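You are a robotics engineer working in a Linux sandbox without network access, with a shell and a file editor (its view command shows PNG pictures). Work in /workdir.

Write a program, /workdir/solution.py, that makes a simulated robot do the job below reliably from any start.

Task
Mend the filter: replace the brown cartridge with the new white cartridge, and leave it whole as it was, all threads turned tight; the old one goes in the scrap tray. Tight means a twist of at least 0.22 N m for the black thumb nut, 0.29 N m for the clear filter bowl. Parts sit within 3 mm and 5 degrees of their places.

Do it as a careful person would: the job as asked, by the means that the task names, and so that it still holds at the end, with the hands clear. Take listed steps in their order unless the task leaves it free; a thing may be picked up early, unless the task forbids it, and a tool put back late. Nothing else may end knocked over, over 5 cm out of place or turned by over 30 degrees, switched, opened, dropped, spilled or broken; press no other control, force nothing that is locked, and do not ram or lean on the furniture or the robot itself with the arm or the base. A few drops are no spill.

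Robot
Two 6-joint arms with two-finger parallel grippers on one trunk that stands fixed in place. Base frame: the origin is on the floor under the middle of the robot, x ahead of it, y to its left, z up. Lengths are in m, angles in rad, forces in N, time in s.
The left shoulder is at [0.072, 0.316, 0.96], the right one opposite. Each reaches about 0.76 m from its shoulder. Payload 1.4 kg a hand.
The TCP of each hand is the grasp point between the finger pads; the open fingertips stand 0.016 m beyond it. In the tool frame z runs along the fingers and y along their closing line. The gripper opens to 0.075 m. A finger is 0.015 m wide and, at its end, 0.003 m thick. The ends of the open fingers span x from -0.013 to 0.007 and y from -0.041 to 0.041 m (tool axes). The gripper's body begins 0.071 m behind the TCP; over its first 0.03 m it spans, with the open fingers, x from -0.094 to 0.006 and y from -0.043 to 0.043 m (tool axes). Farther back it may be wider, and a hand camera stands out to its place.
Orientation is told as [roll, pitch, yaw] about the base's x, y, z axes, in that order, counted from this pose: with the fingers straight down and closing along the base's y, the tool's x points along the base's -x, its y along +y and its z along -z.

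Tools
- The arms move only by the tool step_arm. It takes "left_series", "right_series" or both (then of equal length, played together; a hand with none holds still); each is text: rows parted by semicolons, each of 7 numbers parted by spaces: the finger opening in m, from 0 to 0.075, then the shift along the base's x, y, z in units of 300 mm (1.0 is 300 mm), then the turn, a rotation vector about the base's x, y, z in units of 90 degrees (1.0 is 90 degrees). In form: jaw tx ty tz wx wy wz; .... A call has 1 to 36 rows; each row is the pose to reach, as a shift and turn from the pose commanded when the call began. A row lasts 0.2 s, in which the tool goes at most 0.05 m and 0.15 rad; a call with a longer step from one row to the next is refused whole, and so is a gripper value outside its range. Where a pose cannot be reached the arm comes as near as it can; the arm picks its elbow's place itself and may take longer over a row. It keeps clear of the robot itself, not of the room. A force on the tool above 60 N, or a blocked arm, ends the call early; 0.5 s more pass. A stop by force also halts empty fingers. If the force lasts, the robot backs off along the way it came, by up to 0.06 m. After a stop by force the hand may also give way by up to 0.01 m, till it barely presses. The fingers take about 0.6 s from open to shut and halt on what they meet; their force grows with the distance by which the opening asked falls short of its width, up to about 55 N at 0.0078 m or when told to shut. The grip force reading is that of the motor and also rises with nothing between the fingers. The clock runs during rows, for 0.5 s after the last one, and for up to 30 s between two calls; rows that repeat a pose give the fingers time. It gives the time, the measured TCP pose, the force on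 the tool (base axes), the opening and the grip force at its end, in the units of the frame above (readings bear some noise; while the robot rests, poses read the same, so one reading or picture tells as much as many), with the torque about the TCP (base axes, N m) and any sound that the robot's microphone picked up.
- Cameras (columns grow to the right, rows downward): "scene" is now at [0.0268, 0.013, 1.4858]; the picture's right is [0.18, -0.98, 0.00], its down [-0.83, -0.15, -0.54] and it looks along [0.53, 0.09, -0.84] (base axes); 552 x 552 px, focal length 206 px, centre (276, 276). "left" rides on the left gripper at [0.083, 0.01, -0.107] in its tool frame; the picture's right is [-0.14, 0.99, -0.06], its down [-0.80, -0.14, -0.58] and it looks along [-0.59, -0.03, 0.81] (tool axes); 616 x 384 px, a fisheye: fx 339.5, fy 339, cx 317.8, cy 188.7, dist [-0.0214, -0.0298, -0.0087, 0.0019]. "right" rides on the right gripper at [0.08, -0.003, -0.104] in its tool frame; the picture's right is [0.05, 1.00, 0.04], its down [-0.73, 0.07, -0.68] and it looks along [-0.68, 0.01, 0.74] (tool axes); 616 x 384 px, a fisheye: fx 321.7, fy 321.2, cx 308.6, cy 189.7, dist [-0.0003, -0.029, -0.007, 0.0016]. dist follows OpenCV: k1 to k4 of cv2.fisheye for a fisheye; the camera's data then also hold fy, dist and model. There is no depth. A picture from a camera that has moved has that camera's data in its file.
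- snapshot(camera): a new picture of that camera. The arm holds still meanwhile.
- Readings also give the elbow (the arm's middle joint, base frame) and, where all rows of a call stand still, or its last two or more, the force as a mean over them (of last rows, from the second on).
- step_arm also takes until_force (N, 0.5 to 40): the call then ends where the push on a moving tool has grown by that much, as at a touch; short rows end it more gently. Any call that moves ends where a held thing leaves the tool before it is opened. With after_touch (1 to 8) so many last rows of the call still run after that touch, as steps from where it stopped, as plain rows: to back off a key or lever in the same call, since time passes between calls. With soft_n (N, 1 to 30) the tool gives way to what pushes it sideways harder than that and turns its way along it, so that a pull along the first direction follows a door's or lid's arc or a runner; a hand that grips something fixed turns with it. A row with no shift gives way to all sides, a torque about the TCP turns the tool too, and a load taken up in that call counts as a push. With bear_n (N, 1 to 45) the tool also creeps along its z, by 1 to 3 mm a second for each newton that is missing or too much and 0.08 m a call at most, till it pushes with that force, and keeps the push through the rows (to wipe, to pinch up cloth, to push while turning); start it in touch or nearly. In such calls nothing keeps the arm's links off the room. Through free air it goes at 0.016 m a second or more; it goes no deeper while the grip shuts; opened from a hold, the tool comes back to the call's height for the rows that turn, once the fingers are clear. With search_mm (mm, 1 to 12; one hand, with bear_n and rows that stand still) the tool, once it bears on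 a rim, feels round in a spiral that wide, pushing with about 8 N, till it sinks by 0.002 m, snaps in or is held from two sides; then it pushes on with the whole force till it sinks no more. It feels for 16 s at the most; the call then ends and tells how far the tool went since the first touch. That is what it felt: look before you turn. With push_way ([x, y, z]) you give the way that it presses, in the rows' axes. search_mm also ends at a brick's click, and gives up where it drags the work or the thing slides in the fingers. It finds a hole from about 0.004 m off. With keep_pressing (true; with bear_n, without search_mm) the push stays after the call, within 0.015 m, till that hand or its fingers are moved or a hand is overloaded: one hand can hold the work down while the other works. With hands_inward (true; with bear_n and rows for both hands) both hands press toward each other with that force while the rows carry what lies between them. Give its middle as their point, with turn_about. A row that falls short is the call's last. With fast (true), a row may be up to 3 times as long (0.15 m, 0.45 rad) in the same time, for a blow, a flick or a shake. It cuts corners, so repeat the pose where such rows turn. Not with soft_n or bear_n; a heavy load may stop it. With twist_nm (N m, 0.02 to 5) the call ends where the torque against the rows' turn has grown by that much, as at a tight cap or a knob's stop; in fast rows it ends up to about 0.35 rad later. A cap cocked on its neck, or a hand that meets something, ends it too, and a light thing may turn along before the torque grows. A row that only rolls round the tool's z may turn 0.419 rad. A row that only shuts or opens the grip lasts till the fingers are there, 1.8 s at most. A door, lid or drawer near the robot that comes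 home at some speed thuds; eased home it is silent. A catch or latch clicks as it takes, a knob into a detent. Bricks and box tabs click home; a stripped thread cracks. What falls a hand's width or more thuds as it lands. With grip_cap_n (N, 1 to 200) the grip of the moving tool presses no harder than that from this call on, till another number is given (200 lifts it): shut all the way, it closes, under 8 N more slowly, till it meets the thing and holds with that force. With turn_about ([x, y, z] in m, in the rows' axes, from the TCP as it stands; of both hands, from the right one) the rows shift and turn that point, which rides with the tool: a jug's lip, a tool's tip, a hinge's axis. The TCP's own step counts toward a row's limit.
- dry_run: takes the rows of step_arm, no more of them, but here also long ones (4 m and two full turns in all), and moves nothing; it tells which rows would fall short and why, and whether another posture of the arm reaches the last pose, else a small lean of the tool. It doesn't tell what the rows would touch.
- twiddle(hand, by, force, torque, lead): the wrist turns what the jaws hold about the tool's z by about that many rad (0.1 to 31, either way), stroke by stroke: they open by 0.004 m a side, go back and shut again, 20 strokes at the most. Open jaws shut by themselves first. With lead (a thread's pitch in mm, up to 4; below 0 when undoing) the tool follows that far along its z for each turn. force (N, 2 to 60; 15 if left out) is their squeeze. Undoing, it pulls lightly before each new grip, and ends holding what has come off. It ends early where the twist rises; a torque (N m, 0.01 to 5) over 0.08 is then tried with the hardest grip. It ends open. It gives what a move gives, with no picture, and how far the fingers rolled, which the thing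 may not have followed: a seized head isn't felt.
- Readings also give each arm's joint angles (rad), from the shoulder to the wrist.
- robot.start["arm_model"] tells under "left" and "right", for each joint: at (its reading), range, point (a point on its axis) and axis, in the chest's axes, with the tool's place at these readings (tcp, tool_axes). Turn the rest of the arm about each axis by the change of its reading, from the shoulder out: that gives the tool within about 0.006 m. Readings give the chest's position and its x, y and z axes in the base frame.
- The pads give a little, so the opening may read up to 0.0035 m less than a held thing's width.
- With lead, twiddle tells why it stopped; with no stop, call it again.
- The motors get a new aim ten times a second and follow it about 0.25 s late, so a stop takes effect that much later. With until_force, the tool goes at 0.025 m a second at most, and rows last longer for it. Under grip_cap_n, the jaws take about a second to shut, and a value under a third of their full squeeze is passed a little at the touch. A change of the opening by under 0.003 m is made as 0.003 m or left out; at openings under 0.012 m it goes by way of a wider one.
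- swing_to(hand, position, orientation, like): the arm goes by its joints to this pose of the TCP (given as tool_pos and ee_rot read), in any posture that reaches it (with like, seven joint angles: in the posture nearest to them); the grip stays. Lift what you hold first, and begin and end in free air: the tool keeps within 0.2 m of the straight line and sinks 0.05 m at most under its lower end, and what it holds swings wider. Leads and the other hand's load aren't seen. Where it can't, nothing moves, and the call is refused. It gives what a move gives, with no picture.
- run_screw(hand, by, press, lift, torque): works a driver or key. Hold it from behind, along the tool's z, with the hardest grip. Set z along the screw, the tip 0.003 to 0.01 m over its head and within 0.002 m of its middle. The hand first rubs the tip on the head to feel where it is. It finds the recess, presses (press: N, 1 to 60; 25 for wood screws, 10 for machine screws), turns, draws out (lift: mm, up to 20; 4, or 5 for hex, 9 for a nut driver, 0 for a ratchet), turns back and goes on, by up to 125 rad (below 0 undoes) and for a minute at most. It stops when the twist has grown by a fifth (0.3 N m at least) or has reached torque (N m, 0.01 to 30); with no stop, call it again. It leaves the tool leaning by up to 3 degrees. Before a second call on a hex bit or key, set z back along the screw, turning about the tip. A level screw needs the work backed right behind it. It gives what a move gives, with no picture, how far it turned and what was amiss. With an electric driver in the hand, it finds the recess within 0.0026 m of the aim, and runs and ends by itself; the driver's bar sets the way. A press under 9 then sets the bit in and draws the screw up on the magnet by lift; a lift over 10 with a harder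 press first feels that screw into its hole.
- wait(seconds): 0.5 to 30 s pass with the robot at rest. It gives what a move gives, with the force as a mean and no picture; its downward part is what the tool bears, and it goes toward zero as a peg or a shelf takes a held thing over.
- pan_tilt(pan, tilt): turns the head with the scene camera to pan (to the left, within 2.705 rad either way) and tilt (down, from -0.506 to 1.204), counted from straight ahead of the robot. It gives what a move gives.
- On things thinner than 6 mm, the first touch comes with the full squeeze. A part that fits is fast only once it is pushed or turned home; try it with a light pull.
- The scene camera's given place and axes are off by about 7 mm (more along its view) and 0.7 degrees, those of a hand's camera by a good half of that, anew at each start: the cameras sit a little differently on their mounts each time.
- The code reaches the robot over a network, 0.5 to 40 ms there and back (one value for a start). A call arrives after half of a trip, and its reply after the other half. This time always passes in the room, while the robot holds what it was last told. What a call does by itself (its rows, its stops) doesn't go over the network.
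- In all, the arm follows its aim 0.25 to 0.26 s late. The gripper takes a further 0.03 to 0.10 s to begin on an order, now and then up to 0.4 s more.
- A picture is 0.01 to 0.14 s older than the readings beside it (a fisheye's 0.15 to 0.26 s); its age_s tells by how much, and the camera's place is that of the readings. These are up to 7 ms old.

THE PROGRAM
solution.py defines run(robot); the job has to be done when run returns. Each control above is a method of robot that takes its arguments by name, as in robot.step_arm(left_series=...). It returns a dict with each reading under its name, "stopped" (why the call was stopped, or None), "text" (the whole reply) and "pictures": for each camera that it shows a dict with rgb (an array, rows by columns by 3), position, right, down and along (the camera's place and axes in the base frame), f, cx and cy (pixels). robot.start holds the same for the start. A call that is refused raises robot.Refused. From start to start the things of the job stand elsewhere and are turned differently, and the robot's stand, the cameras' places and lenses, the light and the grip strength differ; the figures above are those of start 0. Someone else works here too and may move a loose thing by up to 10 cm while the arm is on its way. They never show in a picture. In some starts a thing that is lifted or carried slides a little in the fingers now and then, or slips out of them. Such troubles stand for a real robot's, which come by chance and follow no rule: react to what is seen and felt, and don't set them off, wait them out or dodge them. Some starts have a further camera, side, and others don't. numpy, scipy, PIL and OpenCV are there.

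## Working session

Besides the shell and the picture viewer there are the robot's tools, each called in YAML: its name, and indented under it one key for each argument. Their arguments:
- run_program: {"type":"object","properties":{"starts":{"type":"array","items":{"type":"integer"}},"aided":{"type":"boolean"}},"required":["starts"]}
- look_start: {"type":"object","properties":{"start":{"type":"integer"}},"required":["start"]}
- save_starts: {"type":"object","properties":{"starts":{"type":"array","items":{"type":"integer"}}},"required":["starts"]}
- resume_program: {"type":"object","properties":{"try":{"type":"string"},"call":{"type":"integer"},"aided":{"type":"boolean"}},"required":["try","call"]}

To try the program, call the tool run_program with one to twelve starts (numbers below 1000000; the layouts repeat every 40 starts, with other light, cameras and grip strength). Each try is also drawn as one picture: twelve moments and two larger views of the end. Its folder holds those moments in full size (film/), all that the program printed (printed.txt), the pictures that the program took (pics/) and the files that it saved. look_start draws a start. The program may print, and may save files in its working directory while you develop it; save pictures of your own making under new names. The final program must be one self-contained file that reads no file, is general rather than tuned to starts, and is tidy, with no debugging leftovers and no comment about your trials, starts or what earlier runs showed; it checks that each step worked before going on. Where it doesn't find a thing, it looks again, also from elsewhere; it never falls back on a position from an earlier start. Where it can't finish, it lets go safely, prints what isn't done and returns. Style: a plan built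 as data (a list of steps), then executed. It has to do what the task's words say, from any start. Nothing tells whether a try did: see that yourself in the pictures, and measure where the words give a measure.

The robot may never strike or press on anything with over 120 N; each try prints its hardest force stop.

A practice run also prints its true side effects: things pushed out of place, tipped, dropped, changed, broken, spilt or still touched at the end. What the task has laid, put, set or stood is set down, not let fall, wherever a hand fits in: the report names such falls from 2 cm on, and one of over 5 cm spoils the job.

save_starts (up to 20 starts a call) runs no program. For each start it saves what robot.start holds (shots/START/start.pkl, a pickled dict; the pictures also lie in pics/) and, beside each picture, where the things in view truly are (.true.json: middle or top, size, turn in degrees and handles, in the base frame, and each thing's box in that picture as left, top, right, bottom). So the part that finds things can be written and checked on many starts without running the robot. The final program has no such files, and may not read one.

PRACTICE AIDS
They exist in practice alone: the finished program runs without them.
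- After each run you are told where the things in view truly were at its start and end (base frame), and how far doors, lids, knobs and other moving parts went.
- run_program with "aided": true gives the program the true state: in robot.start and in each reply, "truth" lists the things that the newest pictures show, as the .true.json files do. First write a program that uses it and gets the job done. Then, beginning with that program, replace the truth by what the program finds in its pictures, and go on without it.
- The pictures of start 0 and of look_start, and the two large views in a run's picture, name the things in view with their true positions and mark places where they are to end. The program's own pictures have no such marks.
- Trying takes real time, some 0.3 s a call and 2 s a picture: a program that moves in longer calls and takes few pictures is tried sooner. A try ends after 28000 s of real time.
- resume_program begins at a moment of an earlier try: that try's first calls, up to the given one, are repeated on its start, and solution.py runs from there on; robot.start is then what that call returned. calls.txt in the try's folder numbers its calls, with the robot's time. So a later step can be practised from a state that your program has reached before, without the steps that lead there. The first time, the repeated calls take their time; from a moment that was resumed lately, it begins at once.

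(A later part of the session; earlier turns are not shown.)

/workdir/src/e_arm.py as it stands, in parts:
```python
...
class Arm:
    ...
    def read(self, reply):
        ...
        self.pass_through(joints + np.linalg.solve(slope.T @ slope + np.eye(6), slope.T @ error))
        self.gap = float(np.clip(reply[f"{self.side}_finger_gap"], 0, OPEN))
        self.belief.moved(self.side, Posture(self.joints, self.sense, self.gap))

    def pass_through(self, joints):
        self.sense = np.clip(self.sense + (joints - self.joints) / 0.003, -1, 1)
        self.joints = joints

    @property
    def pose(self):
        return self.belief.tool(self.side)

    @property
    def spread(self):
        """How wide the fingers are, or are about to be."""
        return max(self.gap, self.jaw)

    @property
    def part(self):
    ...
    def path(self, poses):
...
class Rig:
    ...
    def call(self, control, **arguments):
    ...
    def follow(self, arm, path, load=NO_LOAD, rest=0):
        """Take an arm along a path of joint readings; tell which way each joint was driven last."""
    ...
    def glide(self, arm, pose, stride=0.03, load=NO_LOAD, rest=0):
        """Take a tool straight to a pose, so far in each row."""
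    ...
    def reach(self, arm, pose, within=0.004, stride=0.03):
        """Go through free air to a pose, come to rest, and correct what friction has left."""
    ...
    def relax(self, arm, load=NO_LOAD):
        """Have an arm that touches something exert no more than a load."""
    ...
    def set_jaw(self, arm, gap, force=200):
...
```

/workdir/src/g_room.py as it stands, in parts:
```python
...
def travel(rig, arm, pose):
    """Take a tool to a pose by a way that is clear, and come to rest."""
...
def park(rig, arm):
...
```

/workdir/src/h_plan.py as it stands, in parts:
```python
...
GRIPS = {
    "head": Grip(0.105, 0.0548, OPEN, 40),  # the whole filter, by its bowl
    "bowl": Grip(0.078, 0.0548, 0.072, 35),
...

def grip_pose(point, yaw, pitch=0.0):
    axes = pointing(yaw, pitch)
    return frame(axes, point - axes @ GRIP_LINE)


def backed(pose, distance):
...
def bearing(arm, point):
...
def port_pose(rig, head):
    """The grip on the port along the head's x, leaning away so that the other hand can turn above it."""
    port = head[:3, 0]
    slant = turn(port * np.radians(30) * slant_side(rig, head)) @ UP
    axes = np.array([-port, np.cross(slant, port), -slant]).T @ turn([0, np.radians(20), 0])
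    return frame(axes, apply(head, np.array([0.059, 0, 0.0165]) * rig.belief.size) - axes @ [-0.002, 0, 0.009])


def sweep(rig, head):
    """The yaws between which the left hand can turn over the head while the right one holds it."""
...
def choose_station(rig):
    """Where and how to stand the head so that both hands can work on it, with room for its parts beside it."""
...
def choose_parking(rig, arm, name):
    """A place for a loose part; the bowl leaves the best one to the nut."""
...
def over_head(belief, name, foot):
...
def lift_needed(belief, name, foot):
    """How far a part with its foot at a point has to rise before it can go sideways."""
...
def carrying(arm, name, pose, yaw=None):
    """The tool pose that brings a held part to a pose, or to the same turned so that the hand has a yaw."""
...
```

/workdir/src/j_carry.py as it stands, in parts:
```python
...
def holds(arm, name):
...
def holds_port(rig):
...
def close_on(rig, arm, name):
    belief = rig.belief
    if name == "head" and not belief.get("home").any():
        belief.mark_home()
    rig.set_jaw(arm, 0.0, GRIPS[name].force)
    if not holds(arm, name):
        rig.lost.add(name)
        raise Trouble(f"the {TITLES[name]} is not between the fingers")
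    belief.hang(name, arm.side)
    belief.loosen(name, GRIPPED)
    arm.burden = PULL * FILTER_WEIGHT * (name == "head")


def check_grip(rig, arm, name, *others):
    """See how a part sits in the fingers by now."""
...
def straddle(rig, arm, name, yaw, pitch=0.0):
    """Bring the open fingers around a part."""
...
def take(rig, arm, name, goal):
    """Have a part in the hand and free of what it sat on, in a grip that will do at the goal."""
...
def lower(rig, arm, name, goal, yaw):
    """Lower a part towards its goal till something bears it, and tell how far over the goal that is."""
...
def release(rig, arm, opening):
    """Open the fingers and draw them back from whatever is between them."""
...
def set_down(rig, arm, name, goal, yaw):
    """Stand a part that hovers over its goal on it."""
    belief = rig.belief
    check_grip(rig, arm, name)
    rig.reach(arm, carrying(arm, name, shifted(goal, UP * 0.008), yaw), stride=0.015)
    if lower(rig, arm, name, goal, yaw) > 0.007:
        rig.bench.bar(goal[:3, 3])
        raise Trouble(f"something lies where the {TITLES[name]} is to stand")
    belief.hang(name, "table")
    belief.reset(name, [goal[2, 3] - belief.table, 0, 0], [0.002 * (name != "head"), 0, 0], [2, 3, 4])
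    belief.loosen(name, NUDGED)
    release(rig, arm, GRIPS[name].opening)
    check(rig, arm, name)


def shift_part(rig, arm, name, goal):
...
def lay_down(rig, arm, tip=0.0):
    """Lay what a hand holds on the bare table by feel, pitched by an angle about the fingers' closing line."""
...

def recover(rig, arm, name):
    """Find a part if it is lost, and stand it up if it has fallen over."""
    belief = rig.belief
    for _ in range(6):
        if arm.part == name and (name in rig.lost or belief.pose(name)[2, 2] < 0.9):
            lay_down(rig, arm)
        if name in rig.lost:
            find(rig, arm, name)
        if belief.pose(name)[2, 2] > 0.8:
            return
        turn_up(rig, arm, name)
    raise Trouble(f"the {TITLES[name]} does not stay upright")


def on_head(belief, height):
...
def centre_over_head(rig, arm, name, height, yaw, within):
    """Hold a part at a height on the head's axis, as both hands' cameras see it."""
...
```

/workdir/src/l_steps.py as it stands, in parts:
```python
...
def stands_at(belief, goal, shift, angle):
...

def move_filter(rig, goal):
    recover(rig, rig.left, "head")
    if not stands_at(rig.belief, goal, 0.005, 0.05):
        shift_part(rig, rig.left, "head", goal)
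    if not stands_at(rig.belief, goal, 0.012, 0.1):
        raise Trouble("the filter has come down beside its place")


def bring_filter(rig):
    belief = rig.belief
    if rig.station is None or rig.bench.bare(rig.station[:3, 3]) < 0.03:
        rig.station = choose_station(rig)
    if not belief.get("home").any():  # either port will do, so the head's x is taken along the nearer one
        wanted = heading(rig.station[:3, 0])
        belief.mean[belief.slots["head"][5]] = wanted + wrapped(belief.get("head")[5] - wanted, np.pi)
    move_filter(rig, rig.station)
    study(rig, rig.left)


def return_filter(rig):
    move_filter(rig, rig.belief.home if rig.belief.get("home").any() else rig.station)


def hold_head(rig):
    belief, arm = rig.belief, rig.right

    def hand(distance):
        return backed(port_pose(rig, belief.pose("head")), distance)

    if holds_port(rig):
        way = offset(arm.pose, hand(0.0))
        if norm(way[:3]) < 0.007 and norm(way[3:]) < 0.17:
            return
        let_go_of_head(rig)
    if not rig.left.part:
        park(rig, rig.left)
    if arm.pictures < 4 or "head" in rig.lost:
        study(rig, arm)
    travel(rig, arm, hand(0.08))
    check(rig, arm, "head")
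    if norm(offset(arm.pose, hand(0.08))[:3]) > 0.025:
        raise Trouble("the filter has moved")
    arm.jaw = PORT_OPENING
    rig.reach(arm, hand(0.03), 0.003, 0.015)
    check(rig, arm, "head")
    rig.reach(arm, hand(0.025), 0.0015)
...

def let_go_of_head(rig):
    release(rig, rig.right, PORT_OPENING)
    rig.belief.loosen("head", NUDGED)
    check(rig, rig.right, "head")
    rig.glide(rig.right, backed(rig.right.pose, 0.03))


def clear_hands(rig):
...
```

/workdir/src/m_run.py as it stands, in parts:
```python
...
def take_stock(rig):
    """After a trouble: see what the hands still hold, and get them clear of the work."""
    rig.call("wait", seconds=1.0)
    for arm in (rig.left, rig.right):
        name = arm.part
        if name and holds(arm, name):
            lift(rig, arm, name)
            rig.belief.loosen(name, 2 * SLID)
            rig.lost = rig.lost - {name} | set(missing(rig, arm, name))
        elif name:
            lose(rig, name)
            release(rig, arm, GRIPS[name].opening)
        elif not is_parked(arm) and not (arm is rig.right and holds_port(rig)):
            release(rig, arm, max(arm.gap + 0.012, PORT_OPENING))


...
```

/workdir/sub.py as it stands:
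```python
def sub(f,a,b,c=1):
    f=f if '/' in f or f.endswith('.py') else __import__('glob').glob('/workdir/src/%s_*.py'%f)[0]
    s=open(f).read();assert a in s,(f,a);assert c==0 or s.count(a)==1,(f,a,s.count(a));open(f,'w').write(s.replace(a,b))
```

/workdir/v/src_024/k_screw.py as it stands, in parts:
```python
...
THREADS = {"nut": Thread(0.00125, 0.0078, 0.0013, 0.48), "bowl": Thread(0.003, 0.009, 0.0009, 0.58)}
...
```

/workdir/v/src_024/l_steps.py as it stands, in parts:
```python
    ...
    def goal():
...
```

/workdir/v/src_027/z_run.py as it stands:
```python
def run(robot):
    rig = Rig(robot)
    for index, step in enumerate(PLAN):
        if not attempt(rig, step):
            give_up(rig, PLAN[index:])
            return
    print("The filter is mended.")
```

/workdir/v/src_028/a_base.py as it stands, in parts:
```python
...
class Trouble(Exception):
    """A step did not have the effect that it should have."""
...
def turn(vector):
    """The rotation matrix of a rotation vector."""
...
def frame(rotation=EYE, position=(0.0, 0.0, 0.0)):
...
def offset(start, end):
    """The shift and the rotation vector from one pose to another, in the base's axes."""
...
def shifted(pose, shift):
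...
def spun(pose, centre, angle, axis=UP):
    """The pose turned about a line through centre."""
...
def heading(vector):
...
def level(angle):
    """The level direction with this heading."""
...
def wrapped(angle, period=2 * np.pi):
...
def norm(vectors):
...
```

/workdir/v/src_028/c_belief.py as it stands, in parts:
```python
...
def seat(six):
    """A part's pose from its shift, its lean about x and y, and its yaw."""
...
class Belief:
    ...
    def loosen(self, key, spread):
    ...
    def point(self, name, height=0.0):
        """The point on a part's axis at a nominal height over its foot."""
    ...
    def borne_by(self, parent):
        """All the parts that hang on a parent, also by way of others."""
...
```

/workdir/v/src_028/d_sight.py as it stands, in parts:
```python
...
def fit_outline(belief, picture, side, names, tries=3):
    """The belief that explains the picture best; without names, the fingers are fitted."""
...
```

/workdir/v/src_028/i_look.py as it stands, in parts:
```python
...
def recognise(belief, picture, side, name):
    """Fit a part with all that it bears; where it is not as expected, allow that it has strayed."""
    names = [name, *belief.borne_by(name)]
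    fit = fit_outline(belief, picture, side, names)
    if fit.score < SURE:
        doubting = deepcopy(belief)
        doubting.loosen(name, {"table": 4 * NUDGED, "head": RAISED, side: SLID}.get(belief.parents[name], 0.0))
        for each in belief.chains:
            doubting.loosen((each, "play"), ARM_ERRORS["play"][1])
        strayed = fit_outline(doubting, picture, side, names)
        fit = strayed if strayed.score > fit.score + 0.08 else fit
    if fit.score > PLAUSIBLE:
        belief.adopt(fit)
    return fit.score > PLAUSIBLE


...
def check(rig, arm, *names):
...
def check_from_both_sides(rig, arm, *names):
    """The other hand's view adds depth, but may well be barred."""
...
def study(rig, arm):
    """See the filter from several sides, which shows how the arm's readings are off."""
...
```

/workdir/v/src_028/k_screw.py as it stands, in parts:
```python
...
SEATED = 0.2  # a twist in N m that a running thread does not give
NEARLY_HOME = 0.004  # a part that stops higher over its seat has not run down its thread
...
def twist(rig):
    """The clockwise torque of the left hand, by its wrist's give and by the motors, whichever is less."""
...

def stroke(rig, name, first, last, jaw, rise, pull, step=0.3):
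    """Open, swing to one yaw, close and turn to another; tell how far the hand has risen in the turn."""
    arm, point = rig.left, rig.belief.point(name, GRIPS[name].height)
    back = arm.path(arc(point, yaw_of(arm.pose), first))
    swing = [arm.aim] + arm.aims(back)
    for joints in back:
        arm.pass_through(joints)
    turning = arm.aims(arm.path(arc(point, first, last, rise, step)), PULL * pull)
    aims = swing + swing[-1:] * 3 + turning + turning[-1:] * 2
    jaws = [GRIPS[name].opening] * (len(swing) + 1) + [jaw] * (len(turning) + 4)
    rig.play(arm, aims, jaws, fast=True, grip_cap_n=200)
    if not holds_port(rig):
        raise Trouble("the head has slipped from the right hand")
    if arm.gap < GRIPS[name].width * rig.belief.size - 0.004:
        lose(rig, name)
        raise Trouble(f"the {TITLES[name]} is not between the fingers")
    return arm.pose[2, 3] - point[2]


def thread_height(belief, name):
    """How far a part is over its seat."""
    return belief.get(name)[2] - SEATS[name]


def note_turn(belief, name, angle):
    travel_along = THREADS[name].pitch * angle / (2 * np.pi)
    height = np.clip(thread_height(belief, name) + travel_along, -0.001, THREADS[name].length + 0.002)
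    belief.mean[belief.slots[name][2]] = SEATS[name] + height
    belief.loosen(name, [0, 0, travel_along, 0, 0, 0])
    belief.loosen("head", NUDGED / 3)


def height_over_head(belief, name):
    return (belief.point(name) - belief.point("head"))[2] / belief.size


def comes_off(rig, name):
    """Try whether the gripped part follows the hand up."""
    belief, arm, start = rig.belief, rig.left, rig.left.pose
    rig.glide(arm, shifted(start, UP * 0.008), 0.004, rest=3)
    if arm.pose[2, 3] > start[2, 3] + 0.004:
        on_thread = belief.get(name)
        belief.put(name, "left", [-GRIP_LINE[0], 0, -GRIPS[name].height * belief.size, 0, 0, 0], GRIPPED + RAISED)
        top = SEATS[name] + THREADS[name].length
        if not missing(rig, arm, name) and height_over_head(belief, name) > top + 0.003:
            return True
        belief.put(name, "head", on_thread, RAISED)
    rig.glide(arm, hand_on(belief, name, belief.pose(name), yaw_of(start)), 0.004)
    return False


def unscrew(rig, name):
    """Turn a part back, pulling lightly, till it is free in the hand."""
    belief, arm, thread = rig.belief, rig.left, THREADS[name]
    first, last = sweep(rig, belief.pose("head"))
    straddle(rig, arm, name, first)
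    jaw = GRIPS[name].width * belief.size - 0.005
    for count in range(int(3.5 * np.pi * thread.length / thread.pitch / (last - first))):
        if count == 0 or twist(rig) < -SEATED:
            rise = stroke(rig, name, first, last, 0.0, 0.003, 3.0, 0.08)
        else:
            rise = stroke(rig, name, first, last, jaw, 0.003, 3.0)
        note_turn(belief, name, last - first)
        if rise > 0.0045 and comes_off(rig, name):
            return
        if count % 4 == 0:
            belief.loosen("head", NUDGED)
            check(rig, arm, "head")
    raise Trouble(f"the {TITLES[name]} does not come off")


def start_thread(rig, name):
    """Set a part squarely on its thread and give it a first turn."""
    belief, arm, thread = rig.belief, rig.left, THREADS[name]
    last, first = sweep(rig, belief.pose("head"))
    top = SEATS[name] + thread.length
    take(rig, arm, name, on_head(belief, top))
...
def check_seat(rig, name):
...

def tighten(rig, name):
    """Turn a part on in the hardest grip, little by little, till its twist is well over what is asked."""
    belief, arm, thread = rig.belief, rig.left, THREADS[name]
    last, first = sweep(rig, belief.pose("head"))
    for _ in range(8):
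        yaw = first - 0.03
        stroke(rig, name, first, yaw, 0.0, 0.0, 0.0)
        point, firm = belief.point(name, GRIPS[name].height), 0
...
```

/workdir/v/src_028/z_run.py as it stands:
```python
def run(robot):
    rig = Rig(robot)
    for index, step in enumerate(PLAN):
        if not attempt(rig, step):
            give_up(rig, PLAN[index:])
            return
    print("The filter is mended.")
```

```bash
cd /workdir && ls -d runs/029* runs/03* 2>/dev/null; cat solution.py | head -60; for d in runs/029*; do echo $d; head -c 3000 $d/printed.txt; done
```

```text
runs/029_start21
import numpy as np
def run(robot):
    def show(tag,r):
        T={t['name'][:5]:t for t in r.get('truth') or []}
        print(tag,r['left_tool_pos'],r['left_ee_rot'][2],'Tz',r['left_torque'][2],'Fz',r['left_contact_force'][2],[(k,T[k]['centre'],T[k]['yaw']) for k in('brass','clear') if k in T],r['stopped'] or '',[l for l in r['text'].split('\n') if 'heard' in l])
    robot.snapshot(camera='left')
    for a in [.12]*3+[-.36,-.2,-.2,-.2,-.2,.2,.2,.2,.2,.2,.12]:
        show(a,robot.step_arm(left_series=';'.join(['0.049 0 0 0 0 0 %f'%(a/1.5708)]*3)))
    for z in [.004]*3:
        show('up',robot.step_arm(left_series=';'.join(['0.049 0 0 %f 0 0 0'%(z/.3)]*3)))
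runs/029_start21
0.12 [0.3755, 0.15, 0.8568] 1.38 Tz -0.52 Fz 5.7 [('brass', [0.377, 0.154, 0.794], -62.0), ('clear', [0.377, 0.154, 0.829], -152.0)]  []
0.12 [0.3731, 0.1477, 0.8567] 1.463 Tz -0.8 Fz 5.3 [('brass', [0.374, 0.152, 0.794], -58.0), ('clear', [0.374, 0.152, 0.829], -149.0)]  []
0.12 [0.3712, 0.1455, 0.8565] 1.546 Tz -1.1 Fz 5.9 [('brass', [0.371, 0.149, 0.794], -54.0), ('clear', [0.371, 0.149, 0.829], -145.0)]  []
-0.36 [0.3719, 0.1471, 0.8564] 1.347 Tz 0.12 Fz 3.0 [('brass', [0.374, 0.152, 0.794], -58.0), ('clear', [0.373, 0.151, 0.829], -156.0)]  []
-0.2 [0.3714, 0.1472, 0.8566] 1.15 Tz 0.12 Fz 2.5 [('brass', [0.374, 0.152, 0.794], -58.0), ('clear', [0.374, 0.151, 0.829], -167.0)]  []
-0.2 [0.3709, 0.1486, 0.8566] 0.96 Tz 0.13 Fz 2.8 [('brass', [0.374, 0.152, 0.794], -58.0), ('clear', [0.374, 0.152, 0.829], -178.0)]  []
-0.2 [0.3701, 0.1494, 0.8567] 0.761 Tz 0.09 Fz 2.7 [('brass', [0.374, 0.152, 0.794], -58.0), ('clear', [0.374, 0.152, 0.829], 171.0)]  []
-0.2 [0.37, 0.1501, 0.8569] 0.557 Tz 0.13 Fz 2.1 [('brass', [0.374, 0.153, 0.794], -58.0), ('clear', [0.373, 0.152, 0.829], 159.0)]  []
0.2 [0.3722, 0.1493, 0.8572] 0.695 Tz -0.14 Fz 5.4 [('brass', [0.375, 0.152, 0.794], -59.0), ('clear', [0.375, 0.152, 0.829], 167.0)]  []
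0.2 [0.3728, 0.1487, 0.857] 0.896 Tz -0.07 Fz 5.6 [('brass', [0.375, 0.152, 0.794], -59.0), ('clear', [0.375, 0.152, 0.829], 178.0)]  []
0.2 [0.3738, 0.1486, 0.8568] 1.089 Tz -0.13 Fz 5.7 [('brass', [0.375, 0.152, 0.794], -59.0), ('clear', [0.375, 0.152, 0.829], -171.0)]  []
0.2 [0.3743, 0.1486, 0.8567] 1.29 Tz -0.12 Fz 5.2 [('brass', [0.375, 0.153, 0.794], -60.0), ('clear', [0.375, 0.152, 0.829], -159.0)]  []
0.2 [0.3752, 0.1483, 0.8567] 1.498 Tz -0.1 Fz 5.7 [('brass', [0.375, 0.153, 0.794], -60.0), ('clear', [0.376, 0.153, 0.829], -147.0)]  []
0.12 [0.3756, 0.1484, 0.8567] 1.616 Tz -0.12 Fz 5.3 [('brass', [0.375, 0.153, 0.794], -60.0), ('clear', [0.376, 0.153, 0.83], -141.0)]  []
up [0.3755, 0.1482, 0.8568] 1.623 Tz -0.1 Fz 3.0 [('brass', [0.375, 0.153, 0.794], -60.0), ('clear', [0.376, 0.153, 0.83], -140.0)]  []
up [0.3756, 0.1488, 0.857] 1.626 Tz -0.07 Fz 0.8 [('brass', [0.375, 0.153, 0.794], -60.0), ('clear', [0.376, 0.153, 0.83], -140.0)]  []
up [0.3748, 0.1484, 0.8572] 1.629 Tz -0.04 Fz -1.2 [('brass', [0.375, 0.153, 0.794], -60.0), ('clear', [0.376, 0.153, 0.83], -140.0)]  []
```

```bash
cd /workdir && for s in 3 8; do grep -h -E "stroke|comes_off" runs/028_start$s/out.txt | cut -c1-100 | awk 'NR<=14 || (NR>=30 && NR<=44) || NR>=58' ; echo; done | head -90
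```

```text
#71 t130   stroke bowl -0.00>1.47 jaw 0.0 gap 54.0 rise 1.1 lag6 16 Tz -0.10 gf 53.5 off [ 0.3 -2.1]
#73 t135   stroke bowl -0.00>1.47 jaw 49.1 gap 53.6 rise 1.8 lag6 18 Tz -0.14 gf 31.8 off [-0.8 -0.7
#74 t139   stroke bowl -0.00>1.47 jaw 49.1 gap 54.0 rise 2.6 lag6 17 Tz -0.13 gf 42.2 off [-0.7 0.1]
#75 t144   stroke bowl -0.00>1.47 jaw 49.1 gap 53.6 rise 1.8 lag6 17 Tz -0.13 gf 31.7 off [ 0.1 -0.2
#76 t149   stroke bowl -0.00>1.47 jaw 49.1 gap 54.0 rise 2.9 lag6 21 Tz -0.12 gf 42.9 off [-0.5 -0.7
#78 t154   stroke bowl -0.00>1.47 jaw 49.1 gap 53.6 rise 3.0 lag6 12 Tz -0.11 gf 41.5 off [-0.3 -0.2
#79 t158   stroke bowl -0.00>1.47 jaw 49.1 gap 54.0 rise 2.3 lag6 16 Tz -0.13 gf 42.2 off [-0.5 -0.4
#80 t163   stroke bowl -0.00>1.47 jaw 49.1 gap 54.0 rise 2.8 lag6 21 Tz -0.14 gf 42.1 off [0.7 0.9] 
#81 t168   stroke bowl -0.00>1.47 jaw 49.1 gap 53.6 rise 2.3 lag6 18 Tz -0.11 gf 31.5 off [ 0.1 -0.4
#83 t173   stroke bowl -0.00>1.47 jaw 49.1 gap 54.0 rise 3.2 lag6 18 Tz -0.12 gf 41.6 off [-0.7 0.3]
#84 t177   stroke bowl -0.00>1.47 jaw 49.1 gap 53.6 rise 1.7 lag6 14 Tz -0.10 gf 36.8 off [-0.4 0.1]
#85 t182   stroke bowl -0.00>1.47 jaw 49.1 gap 54.0 rise 2.2 lag6 18 Tz -0.13 gf 42.2 off [-0.5 -1.0
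#86 t186   stroke bowl -0.00>1.47 jaw 49.1 gap 54.0 rise 7.6 lag6 12 Tz -0.02 gf 42.4 off [ 1.7 -0.9
#88 t188   comes_off bowl -> True
#124 t293   stroke nut 0.00>1.46 jaw 21.3 gap 25.9 rise 0.6 lag6 18 Tz -0.08 gf 32.9 off [-0.0 0.7] 
#125 t297   stroke nut 0.00>1.46 jaw 21.3 gap 25.2 rise 1.8 lag6 18 Tz -0.05 gf 31.9 off [0.1 0.4] R
#127 t302   stroke nut 0.00>1.46 jaw 21.3 gap 25.5 rise 3.3 lag6 11 Tz -0.06 gf 31.5 off [-0.1 1.0] 
#128 t307   stroke nut 0.00>1.46 jaw 21.3 gap 25.9 rise 2.2 lag6 17 Tz -0.10 gf 32.6 off [-0.5 0.3] 
#129 t312   stroke nut 0.00>1.46 jaw 21.3 gap 25.5 rise 1.7 lag6 18 Tz -0.06 gf 32.0 off [0.1 0.7] R
#130 t316   stroke nut 0.00>1.46 jaw 21.3 gap 25.2 rise 2.3 lag6 15 Tz -0.08 gf 32.5 off [-0.1 0.7] 
#132 t321   stroke nut 0.00>1.46 jaw 21.3 gap 25.5 rise 2.2 lag6 8 Tz -0.05 gf 32.7 off [-0.1 0.3] R
#133 t326   stroke nut 0.00>1.46 jaw 21.3 gap 25.5 rise 1.7 lag6 13 Tz -0.09 gf 31.9 off [-0.1 1.6] 
#134 t330   stroke nut 0.00>1.46 jaw 21.3 gap 25.2 rise 2.4 lag6 17 Tz -0.09 gf 32.3 off [0.1 2.2] R
#135 t335   stroke nut 0.00>1.46 jaw 21.3 gap 25.5 rise 1.7 lag6 17 Tz -0.08 gf 32.2 off [-0.0 0.0] 
#137 t341   stroke nut 0.00>1.46 jaw 21.3 gap 25.9 rise 3.1 lag6 18 Tz -0.06 gf 32.5 off [-0.4 0.6] 
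#138 t345   stroke nut 0.00>1.46 jaw 21.3 gap 25.5 rise 2.1 lag6 12 Tz -0.06 gf 32.2 off [-0.5 0.5] 
#139 t350   stroke nut 0.00>1.46 jaw 21.3 gap 25.2 rise 2.4 lag6 12 Tz -0.09 gf 31.5 off [-0.3 0.7] 
#140 t355   stroke nut 0.00>1.46 jaw 21.3 gap 25.5 rise 2.5 lag6 17 Tz -0.07 gf 32.5 off [0.1 0.8] R
#142 t360   stroke nut 0.00>1.46 jaw 21.3 gap 25.5 rise 2.2 lag6 22 Tz -0.08 gf 32.5 off [0.1 2.8] R
#259 t591   stroke nut 1.45>0.04 jaw 23.2 gap 25.9 rise -0.0 lag6 -13 Tz 0.08 gf 25.8 off [-2.4 0.7]
#260 t596   stroke nut 1.45>0.04 jaw 23.2 gap 25.5 rise 1.9 lag6 -15 Tz 0.07 gf 20.7 off [-2.9 0.7] 
#262 t601   stroke nut 1.45>0.04 jaw 23.2 gap 25.9 rise 1.3 lag6 -16 Tz 0.08 gf 20.2 off [-2.6 0.2] 
#263 t605   stroke nut 1.45>0.04 jaw 23.2 gap 25.9 rise 1.5 lag6 -11 Tz 0.09 gf 20.8 off [-2.3 0.4] 
#264 t610   stroke nut 1.45>0.04 jaw 23.2 gap 25.5 rise 1.5 lag6 -16 Tz 0.09 gf 15.7 off [-2.7 0.2] 
#265 t614   stroke nut 1.45>0.04 jaw 23.2 gap 25.9 rise 1.2 lag6 -16 Tz 0.11 gf 25.6 off [-2.9 0.6] 
#267 t620   stroke nut 1.45>0.04 jaw 23.2 gap 25.5 rise 1.5 lag6 -15 Tz 0.05 gf 21.0 off [-2.3 0.3] 
#268 t624   stroke nut 1.45>0.04 jaw 23.2 gap 25.9 rise 1.4 lag6 -13 Tz 0.06 gf 25.1 off [-2.2 0.4] 
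#269 t629   stroke nut 1.45>0.04 jaw 23.2 gap 25.5 rise 1.4 lag6 -13 Tz 0.09 gf 20.7 off [-2.3 0.3] 
#270 t633   stroke nut 1.45>0.04 jaw 23.2 gap 25.5 rise 0.5 lag6 -15 Tz 0.09 gf 21.2 off [-2.4 0.3] 
#272 t639   stroke nut 1.45>0.04 jaw 23.2 gap 26.3 rise 0.6 lag6 -14 Tz 0.09 gf 20.9 off [-2.0 0.4] 
#273 t643   stroke nut 1.45>0.04 jaw 23.2 gap 25.5 rise 2.2 lag6 -11 Tz 0.07 gf 15.9 off [-2.4 0.7] 
#274 t648   stroke nut 1.45>0.04 jaw 23.2 gap 25.9 rise -0.6 lag6 -13 Tz 0.11 gf 24.9 off [-3.3 0.4]
#275 t652   stroke nut 1.45>0.04 jaw 23.2 gap 25.5 rise 1.0 lag6 -17 Tz 0.09 gf 20.8 off [-3.7 0.7] 
#277 t657   stroke nut 1.45>0.04 jaw 23.2 gap 25.9 rise 0.1 lag6 -13 Tz 0.10 gf 25.0 off [-2.6 0.2] 
#278 t662   stroke nut 1.45>0.04 jaw 23.2 gap 25.5 rise 0.9 lag6 -17 Tz 0.08 gf 20.2 off [-1.1 0.4] 
#279 t667   stroke nut 1.45>0.04 jaw 23.2 gap 25.9 rise 0.5 lag6 -18 Tz 0.08 gf 21.0 off [-2.4 -0.1]
#280 t671   stroke nut 1.45>0.04 jaw 23.2 gap 25.9 rise 0.6 lag6 -14 Tz 0.08 gf 20.6 off [-1.5 0.3] 
#282 t676   stroke nut 1.45>0.04 jaw 23.2 gap 25.5 rise 1.1 lag6 -14 Tz 0.08 gf 20.8 off [-1.9 0.2] 
#283 t681   stroke nut 1.45>0.04 jaw 23.2 gap 25.9 rise 0.9 lag6 -16 Tz 0.07 gf 25.6 off [-2.2 0.4] 
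#284 t686   stroke nut 1.45>0.04 jaw 23.2 gap 25.5 rise 1.9 lag6 -12 Tz 0.08 gf 16.6 off [-2.2 0.2] 
#285 t691   stroke nut 1.45>0.04 jaw 23.2 gap 25.9 rise 0.5 lag6 -62 Tz 0.43 gf 25.7 off [-3.2 -0.3]
#290 t698   stroke nut 1.46>1.43 jaw 0.0 gap 25.2 rise 0.3 lag6 -10 Tz 0.11 gf 53.7 off [ 0.6 -1.9] 
#331 t763   stroke bowl 1.46>0.03 jaw 53.1 gap 54.0 rise 1.1 lag6 -17 Tz 0.07 gf 6.8 off [-1.5 0.3] 
#332 t768   stroke bowl 1.46>0.03 jaw 53.1 gap 54.8 rise 0.6 lag6 -16 Tz 0.07 gf 8.7 off [-1.2 0.3] 
#333 t772   stroke bowl 1.46>0.03 jaw 53.1 gap 54.0 rise 1.2 lag6 -18 Tz 0.12 gf 6.3 off [-2.7 0.4] 
#334 t777   stroke bowl 1.46>0.03 jaw 53.1 gap 54.8 rise 2.1 lag6 -17 Tz 0.10 gf 10.0 off [-2.3 0.4]
#336 t783   stroke bowl 1.46>0.03 jaw 53.1 gap 54.0 rise -0.2 lag6 -17 Tz 0.08 gf 7.9 off [-2.6 0.3]
#337 t787   stroke bowl 1.46>0.03 jaw 53.1 gap 54.4 rise 0.4 lag6 -15 Tz 0.10 gf 15.4 off [-3.6 0.4]
#338 t792   stroke bowl 1.46>0.03 jaw 53.1 gap 54.4 rise 0.7 lag6 -17 Tz 0.08 gf 11.3 off [-4.5 0.4]
#339 t797   stroke bowl 1.46>0.03 jaw 53.1 gap 54.4 rise 0.4 lag6 -20 Tz 0.06 gf 11.3 off [-2.8 0.7]
#341 t803   stroke bowl 1.46>0.03 jaw 53.1 gap 54.4 rise -0.0 lag6 -16 Tz 0.09 gf 14.7 off [-3.2 0.0
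#342 t808   stroke bowl 1.46>0.03 jaw 53.1 gap 54.0 rise 0.6 lag6 -19 Tz 0.09 gf 6.6 off [-2.7 -0.0]
#343 t812   stroke bowl 1.46>0.03 jaw 53.1 gap 54.8 rise -0.0 lag6 -19 Tz 0.10 gf 9.6 off [-2.0 0.2]
#344 t817   stroke bowl 1.46>0.03 jaw 53.1 gap 54.8 rise 1.2 lag6 -66 Tz 0.55 gf 9.8 off [-3.6 -0.2]
#349 t825   stroke bowl 1.46>1.43 jaw 0.0 gap 53.3 rise 0.9 lag6 -13 Tz 0.21 gf 53.7 off [ 0.4 -1.4]

#110 t173   stroke bowl 0.13>1.66 jaw 0.0 gap 54.8 rise 0.6 lag6 24 Tz -0.12 gf 50.1 off [ 0.7 -1.2]
#112 t179   stroke bowl 0.13>1.66 jaw 49.7 gap 55.0 rise 2.3 lag6 31 Tz -0.13 gf 48.5 off [-0.4 0.4]
#113 t184   stroke bowl 0.13>1.66 jaw 49.7 gap 54.9 rise 3.2 lag6 32 Tz -0.11 gf 48.7 off [ 0.9 -0.1
#114 t189   stroke bowl 0.13>1.66 jaw 49.7 gap 54.5 rise 2.4 lag6 24 Tz -0.12 gf 49.4 off [0.6 0.6] 
#115 t193   stroke bowl 0.13>1.66 jaw 49.7 gap 54.9 rise 2.4 lag6 22 Tz -0.11 gf 48.8 off [ 0.4 -0.6
#117 t199   stroke bowl 0.13>1.66 jaw 49.7 gap 55.0 rise 2.2 lag6 24 Tz -0.11 gf 49.1 off [0.1 0.2] 
#118 t204   stroke bowl 0.13>1.66 jaw 49.7 gap 54.8 rise 2.7 lag6 21 Tz -0.09 gf 48.4 off [ 0.4 -0.5
#119 t209   stroke bowl 0.13>1.66 jaw 49.7 gap 54.3 rise 2.5 lag6 22 Tz -0.13 gf 49.2 off [ 0.2 -0.3
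#120 t214   stroke bowl 0.13>1.66 jaw 49.7 gap 54.8 rise 1.5 lag6 23 Tz -0.09 gf 49.1 off [ 0.5 -0.1
#122 t220   stroke bowl 0.13>1.66 jaw 49.7 gap 54.9 rise 2.9 lag6 24 Tz -0.09 gf 48.2 off [-0.0 0.5]
#123 t225   stroke bowl 0.13>1.66 jaw 49.7 gap 55.0 rise 1.1 lag6 25 Tz -0.06 gf 48.9 off [ 0.7 -0.7
#124 t230   stroke bowl 0.13>1.66 jaw 49.7 gap 54.9 rise 2.1 lag6 19 Tz -0.15 gf 48.8 off [ 0.5 -0.7
#125 t235   stroke bowl 0.13>1.66 jaw 49.7 gap 54.5 rise 4.5 lag6 16 Tz -0.05 gf 48.0 off [ 4.6 -0.4
#127 t237   comes_off bowl -> True
#162 t339   stroke nut 0.12>1.66 jaw 21.6 gap 25.5 rise 0.6 lag6 17 Tz -0.07 gf 38.6 off [0.6 0.6] R
#163 t344   stroke nut 0.12>1.66 jaw 21.6 gap 25.9 rise 2.0 lag6 23 Tz -0.03 gf 39.3 off [0.7 1.7] R
#165 t349   stroke nut 0.12>1.66 jaw 21.6 gap 26.1 rise 1.6 lag6 19 Tz -0.05 gf 49.9 off [-0.1 0.2] 
#166 t354   stroke nut 0.12>1.66 jaw 21.6 gap 26.2 rise 1.3 lag6 24 Tz -0.05 gf 49.8 off [-0.2 1.6] 
#167 t359   stroke nut 0.12>1.66 jaw 21.6 gap 25.9 rise 1.8 lag6 25 Tz -0.08 gf 44.5 off [0.6 0.5] R
#168 t364   stroke nut 0.12>1.66 jaw 21.6 gap 25.5 rise 0.8 lag6 18 Tz -0.09 gf 38.8 off [0.6 0.4] R
#170 t369   stroke nut 0.12>1.66 jaw 21.6 gap 25.7 rise 1.5 lag6 18 Tz -0.07 gf 39.6 off [-0.3 1.1] 
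#171 t374   stroke nut 0.12>1.66 jaw 21.6 gap 25.9 rise 11.7 lag6 13 Tz -0.06 gf 44.4 off [ 3.0 -2.5
#173 t376   comes_off nut -> True
#315 t607   stroke nut 1.64>0.13 jaw 23.7 gap 26.1 rise 0.9 lag6 -14 Tz 0.11 gf 23.8 off [-0.5 0.2] 
```

```bash
cd /workdir && cat > e_.py <<'EOF'
from sub import sub
import re
# ---- k_screw
sub('k','''    return arm.pose[2, 3] - point[2]


def thread_height(belief, name):
    """How far a part is over its seat."""
    return belief.get(name)[2] - SEATS[name]


def note_turn(belief, name, angle):
    travel_along = THREADS[name].pitch * angle / (2 * np.pi)
    height = np.clip(thread_height(belief, name) + travel_along, -0.001, THREADS[name].length + 0.002)
    belief.mean[belief.slots[name][2]] = SEATS[name] + height
    belief.loosen(name, [0, 0, travel_along, 0, 0, 0])
    belief.loosen("head", NUDGED / 3)


def height_over_head(belief, name):
    return (belief.point(name) - belief.point("head"))[2] / belief.size
''','''    note_turn(rig.belief, name, last - first)
    return arm.pose[2, 3] - point[2]
''')
sub('k','''def stroke(rig, name''','''def height_over_head(belief, name):
    return (belief.point(name) - belief.point("head"))[2] / belief.size


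def thread_height(belief, name):
    """How far a part is over its seat."""
    return height_over_head(belief, name) - SEATS[name]


def note_turn(belief, name, angle):
    travel_along = THREADS[name].pitch * angle / (2 * np.pi)
    height = np.clip(thread_height(belief, name) + travel_along, -0.001, THREADS[name].length + 0.002)
    belief.mean[belief.slots[name][2]] = SEATS[name] + height
    belief.loosen(name, [0, 0, travel_along, 0, 0, 0])
    belief.loosen("head", NUDGED / 3)


def note_caught(belief, name):
    height = SEATS[name] + min(thread_height(belief, name), THREADS[name].length)
    belief.put(name, "head", [0, 0, height, 0, 0, 0], RAISED / 2)


def stroke(rig, name''')
s=open('src/k_screw.py').read()
a=s.index('def comes_off');b=s.index('def tighten')
s=s[:a]+'''def comes_off(rig, name):
    """Try whether the gripped part follows the hand up, or is fast on the head."""
    belief, arm, start = rig.belief, rig.left, rig.left.pose
    rig.set_jaw(arm, 0.0, GRIPS[name].force)
    for pull, least in ((0.008, 0.0025), (0.016, 0.009)):
        rig.glide(arm, shifted(start, UP * pull), 0.004, rest=3)
        if arm.pose[2, 3] - start[2, 3] < least:
            rig.relax(arm)
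            note_caught(belief, name)
            return False
    if arm.part != name:
        belief.put(name, "left", [-GRIP_LINE[0], 0, -GRIPS[name].height * belief.size, 0, 0, 0], GRIPPED + RAISED)
    return True


def grip_on_head(rig, name):
    straddle(rig, rig.left, name, np.mean(sweep(rig, rig.belief.pose("head"))))
    rig.set_jaw(rig.left, 0.0, GRIPS[name].force)


def unscrew(rig, name):
    """Turn a part back, pulling lightly, till it is free in the hand."""
    belief, arm, thread = rig.belief, rig.left, THREADS[name]
    grip_on_head(rig, name)
    first, last = sweep(rig, belief.pose("head"))
    jaw, stuck = arm.gap - thread.squeeze, True
    for count in range(int(4 * np.pi * thread.length / thread.pitch / (last - first))):
        if stuck and thread_height(belief, name) < NEARLY_HOME:
            rise = stroke(rig, name, first, last, 0.0, 0.003, 3.0, 0.08)
        else:
            if stuck:  # a part that has dropped back on its thread locks till it is turned in
                stroke(rig, name, last, first, jaw, 0.0, -1.5)
            rise = stroke(rig, name, first, last, jaw, 0.003, 3.0)
        stuck = twist(rig) < -SEATED
        if rise > 0.0038 and comes_off(rig, name):
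            return
        if count % 4 == 0 or stuck:
            belief.loosen("head", NUDGED)
            check(rig, arm, "head")
    raise Trouble(f"the {TITLES[name]} does not come off")


def start_thread(rig, name):
    """Set a part squarely on its thread and give it a first turn."""
    belief, arm, thread = rig.belief, rig.left, THREADS[name]
    last, first = sweep(rig, belief.pose("head"))
    top = SEATS[name] + thread.length
    take(rig, arm, name, on_head(belief, top))
    if norm(belief.get(name)[3:5]) > 0.12 or abs(belief.get(name)[0] + GRIP_LINE[0]) > 0.008:
        shift_part(rig, arm, name, frame(EYE, choose_parking(rig, arm, name)))  # for a straighter grip
        take(rig, arm, name, on_head(belief, top))
    clear = lift_needed(belief, name, belief.point("head")) / belief.size
    before = shifted(on_head(belief, clear), -0.05 * level(bearing(arm, belief.point("head"))))
    travel(rig, arm, carrying(arm, name, before, first - 0.2))
    check_grip(rig, arm, name, "head")
    centre_over_head(rig, arm, name, clear - 0.002, first - 0.2, 0.002)
    centre_over_head(rig, arm, name, top + 0.008, first, 0.0009)
    rig.glide(arm, carrying(arm, name, on_head(belief, top - 0.001), first), 0.003, -3 * PULL, rest=2)
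    start, axis = arm.pose, belief.point("head")
    turning = [spun(start, axis, angle) for angle in np.linspace(0, last - first, 15)[1:]]
    rig.follow(arm, arm.path(turning), -4 * PULL, rest=3)
    belief.loosen("head", NUDGED / 3)
    belief.loosen(name, GRIPPED)
    check_from_both_sides(rig, arm, name, "head")
    if height_over_head(belief, name) > top + 0.0012 and comes_off(rig, name):
        raise Trouble(f"the {TITLES[name]} has not caught its thread")
    note_caught(belief, name)


def run_down(rig, name):
    """Turn a part down to its seat, in a grip so light that it slips there."""
    belief, arm, thread = rig.belief, rig.left, THREADS[name]
    last, first = sweep(rig, belief.pose("head"))
    jaw = arm.gap - thread.squeeze
    for count in range(int(3 * np.pi * thread.length / thread.pitch / (first - last))):
        stroke(rig, name, first, last, jaw, thread.pitch * (last - first) / (2 * np.pi), -1.5 * (count < 3))
        if twist(rig) > SEATED:
            break
        if count % 4 == 3:
            check(rig, arm, "head")
    rig.relax(arm)
    rig.set_jaw(arm, GRIPS[name].opening)


def looks_seated(rig, name):
    rig.belief.loosen("head", NUDGED)
    check_from_both_sides(rig, rig.left, "head", name)
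    return thread_height(rig.belief, name) < NEARLY_HOME


'''+s[b:]
open('src/k_screw.py','w').write(s)
# ---- steps
sub('l','''    recover(rig, arm, name)
    hold_head(rig)
    if belief.parents[name] == "head" and thread_height(belief, name) > NEARLY_HOME:
        unscrew(rig, name)
    if belief.parents[name] == "head":
        straddle(rig, arm, name, sweep(rig, belief.pose("head"))[1])
        rig.set_jaw(arm, 0.0, GRIPS[name].force)
    else:
        start_thread(rig, name)
    run_down(rig, name)
    tighten(rig, name)
    release(rig, arm, GRIPS[name].opening)
    check_seat(rig, name)
''','''    hold_head(rig)
    recover(rig, arm, name)
    if belief.parents[name] == "head":
        grip_on_head(rig, name)
    else:
        start_thread(rig, name)
    run_down(rig, name)
    if not looks_seated(rig, name):
        unscrew(rig, name)
        raise Trouble(f"the {TITLES[name]} has not run down its thread")
    tighten(rig, name)
    release(rig, arm, GRIPS[name].opening)
    if not looks_seated(rig, name):
        raise Trouble(f"the {TITLES[name]} stands off its seat")
''')
sub('m','''    rig.call("wait", seconds=1.0)
    for arm''','''    rig.call("wait", seconds=1.0)
    name = rig.left.part
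    if name in THREADS and holds(rig.left, name) and may_have_caught(rig.belief, name):
        comes_off(rig, name)
    for arm''')
sub('k','''def note_caught(''','''def may_have_caught(belief, name):
    return over_head(belief, name, belief.point(name)) and thread_height(belief, name) < THREADS[name].length + 0.012


def note_caught(''')
# ---- recognise
sub('i','''    names = [name, *belief.borne_by(name)]
    fit = fit_outline(belief, picture, side, names)
    if fit.score < SURE:
        doubting = deepcopy(belief)
        doubting.loosen(name, {"table": 4 * NUDGED, "head": RAISED, side: SLID}.get(belief.parents[name], 0.0))
''','''    names, parent = [name, *belief.borne_by(name)], belief.parents[name]
    fit = fit_outline(belief, picture, side, names)
    for sunk in np.arange(0, 0.04, 0.012) if parent == side else [0.0]:
        if fit.score >= SURE:
            break
        doubting = deepcopy(belief)
        doubting.mean[belief.slots[name][:3]] -= sunk * belief.pose(side)[2, :3]
        doubting.loosen(name, {"table": 4 * NUDGED, "head": RAISED, side: SLID}.get(parent, 0.0))
''')
sub('j','''    if lower(rig, arm, name, goal, yaw) > 0.007:
        rig.bench.bar(goal[:3, 3])
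''','''    if lower(rig, arm, name, goal, yaw) > 0.007:
        belief.loosen(name, 2 * SLID)
        check(rig, arm, name)
    if belief.point(name)[2] - goal[2, 3] > 0.007:
        rig.bench.bar(goal[:3, 3])
''')
EOF
python e_.py && grep -n "GRIPS\[" src/*.py | cut -c1-170
```

```text
src/h_plan.py:37:    grip = GRIPS[name]
src/h_plan.py:162:        return min(obstacles.strain([hand, backed(hand, 0.06)], GRIPS[name].opening) for hand in hands)
src/h_plan.py:180:    belief, grip = rig.belief, GRIPS[name]
src/h_plan.py:219:                                GRIPS[name].opening)
src/j_carry.py:10:    return abs(arm.gap - GRIPS[name].width * arm.belief.size) < 0.004 and arm.jaw < arm.gap - 0.0005
src/j_carry.py:21:    rig.set_jaw(arm, 0.0, GRIPS[name].force)
src/j_carry.py:52:    arm.jaw = max(arm.jaw, GRIPS[name].opening)
src/j_carry.py:54:    hand, arm.jaw = seen_grip(), GRIPS[name].opening
src/j_carry.py:127:    release(rig, arm, GRIPS[name].opening)
src/j_carry.py:153:    release(rig, arm, GRIPS[name].opening)
src/j_carry.py:168:        return obstacles.strain([hand, backed(hand, 0.05)], GRIPS[name].opening)
src/k_screw.py:52:    arm, point = rig.left, rig.belief.point(name, GRIPS[name].height)
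src/k_screw.py:59:    jaws = [GRIPS[name].opening] * (len(swing) + 1) + [jaw] * (len(turning) + 4)
src/k_screw.py:63:    if arm.gap < GRIPS[name].width * rig.belief.size - 0.004:
src/k_screw.py:73:    rig.set_jaw(arm, 0.0, GRIPS[name].force)
src/k_screw.py:81:        belief.put(name, "left", [-GRIP_LINE[0], 0, -GRIPS[name].height * belief.size, 0, 0, 0], GRIPPED + RAISED)
src/k_screw.py:87:    rig.set_jaw(rig.left, 0.0, GRIPS[name].force)
src/k_screw.py:151:    rig.set_jaw(arm, GRIPS[name].opening)
src/k_screw.py:167:        point, firm = belief.point(name, GRIPS[name].height), 0
src/l_steps.py:184:        release(rig, arm, GRIPS["new"].opening)
src/l_steps.py:202:    release(rig, arm, GRIPS[name].opening)
src/m_run.py:22:            release(rig, arm, GRIPS[name].opening)
```

```bash
cd /workdir && cat > e_.py <<'EOF'
from sub import sub
sub('h','''def grip_pose(point''','''def grip_for(belief, name):
    """The whole filter is taken by its bowl, or by its nut while the bowl is off."""
    if name == "head" and belief.parents["bowl"] != "head":
        return GRIPS["nut"]._replace(height=SEATS["nut"] + GRIPS["nut"].height)
    return GRIPS[name]


def grip_pose(point''')
sub('h','  # the whole filter, by its bowl','')
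sub('h','    grip = GRIPS[name]\n','    grip = grip_for(belief, name)\n')
sub('h','rig.belief, GRIPS[name]','rig.belief, grip_for(rig.belief, name)')
sub('j','''    return abs(arm.gap - GRIPS[name].width * arm.belief.size) < 0.004 and arm.jaw < arm.gap - 0.0005''','''    width = grip_for(arm.belief, name).width * arm.belief.size
    return abs(arm.gap - width) < 0.004 and arm.jaw < arm.gap - 0.0005''')
sub('j','if name == "head" and not belief.get("home").any():','if name == "head" and not belief.has_home:')
sub('c','''    @property
    def home(self):
''','''    def name_ports(self, yaw):
        """The two ports are alike, so the head's x may be taken along whichever is nearer to a yaw."""
        half_turns = np.round((yaw - self.get("head")[5]) / np.pi)
        self.mean[[self.slots["head"][5], self.slots["home"][5]]] += np.pi * half_turns

    @property
    def has_home(self):
        return self.get("home")[:2].any()

    @property
    def home(self):
''')
sub('l','''        rig.station = choose_station(rig)
    if not belief.get("home").any():  # either port will do, so the head's x is taken along the nearer one
        wanted = heading(rig.station[:3, 0])
        belief.mean[belief.slots["head"][5]] = wanted + wrapped(belief.get("head")[5] - wanted, np.pi)
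    move_filter(rig, rig.station)
''','''        rig.station = choose_station(rig)
        if arm.part:
            lay_down(rig, arm)
    recover(rig, arm, "head")
    if not arm.part:
        rig.belief.name_ports(heading(rig.station[:3, 0]))
    move_filter(rig, rig.station)
''')
sub('l','''def bring_filter(rig):
    belief = rig.belief
''','''def bring_filter(rig):
    arm = rig.left
''')
sub('l','''    move_filter(rig, rig.station)
    study(rig, rig.left)
''','''    move_filter(rig, rig.station)
    study(rig, arm)
''')
sub('l','''def move_filter(rig, goal):
    recover(rig, rig.left, "head")
''','''def move_filter(rig, goal):
''')
sub('l','''    move_filter(rig, rig.belief.home if rig.belief.get("home").any() else rig.station)
''','''    recover(rig, rig.left, "head")
    move_filter(rig, rig.belief.home if rig.belief.has_home else rig.station)
''')
s=open('src/l_steps.py').read()
a=s.index('def hold_head');b=s.index('def let_go_of_head')
s=s[:a]+'''def before_port(rig, distance):
    return backed(port_pose(rig, rig.belief.pose("head")), distance)


def grip_port(rig):
    belief, arm = rig.belief, rig.right
    arm.jaw = PORT_OPENING
    rig.reach(arm, before_port(rig, 0.03), 0.003, 0.015)
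    check(rig, arm, "head")
    rig.reach(arm, before_port(rig, 0.025), 0.0015)
    for outward in (0.0, 0.003, 0.006):  # a fingertip may catch the port's hexagon
        rig.glide(arm, shifted(before_port(rig, 0.0), outward * belief.pose("head")[:3, 0]), 0.006, rest=3)
        rig.set_jaw(arm, 0.0)
        rig.relax(arm)
        if not holds_port(rig):
            rig.set_jaw(arm, PORT_OPENING)
        belief.loosen("head", NUDGED)
        check(rig, arm, "head")
        if holds_port(rig):
            return
    rig.lost.add("head")
    raise Trouble("the port is not between the fingers")


def hold_head(rig):
    belief, arm = rig.belief, rig.right
    if holds_port(rig):
        way = offset(arm.pose, before_port(rig, 0.0))
        if norm(way[:3]) < 0.008 and norm(way[3:]) < 0.17:
            return
        let_go_of_head(rig)
    if belief.parents["nut"] == "head" and not stands_at(belief, rig.station, 0.03, 0.3):
        clear_hands(rig)
        bring_filter(rig)
    if not rig.left.part:
        park(rig, rig.left)
    if arm.pictures < 4 or "head" in rig.lost:
        study(rig, arm)
    travel(rig, arm, before_port(rig, 0.08))
    check(rig, arm, "head")
    if norm(offset(arm.pose, before_port(rig, 0.08))[:3]) > 0.025:
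        raise Trouble("the filter has moved")
    grip_port(rig)


'''+s[b:]
open('src/l_steps.py','w').write(s)
sub('h','np.array([0.059, 0, 0.0165])','np.array([0.06, 0, 0.0165])')
EOF
python e_.py && python build.py src/z_run.py && python lint.py | grep -v unused; python build.py devlib.py trace.py && python -c "import solution" && rm -rf v/src_030 && cp -r src v/src_030
```

```text
once: []
```

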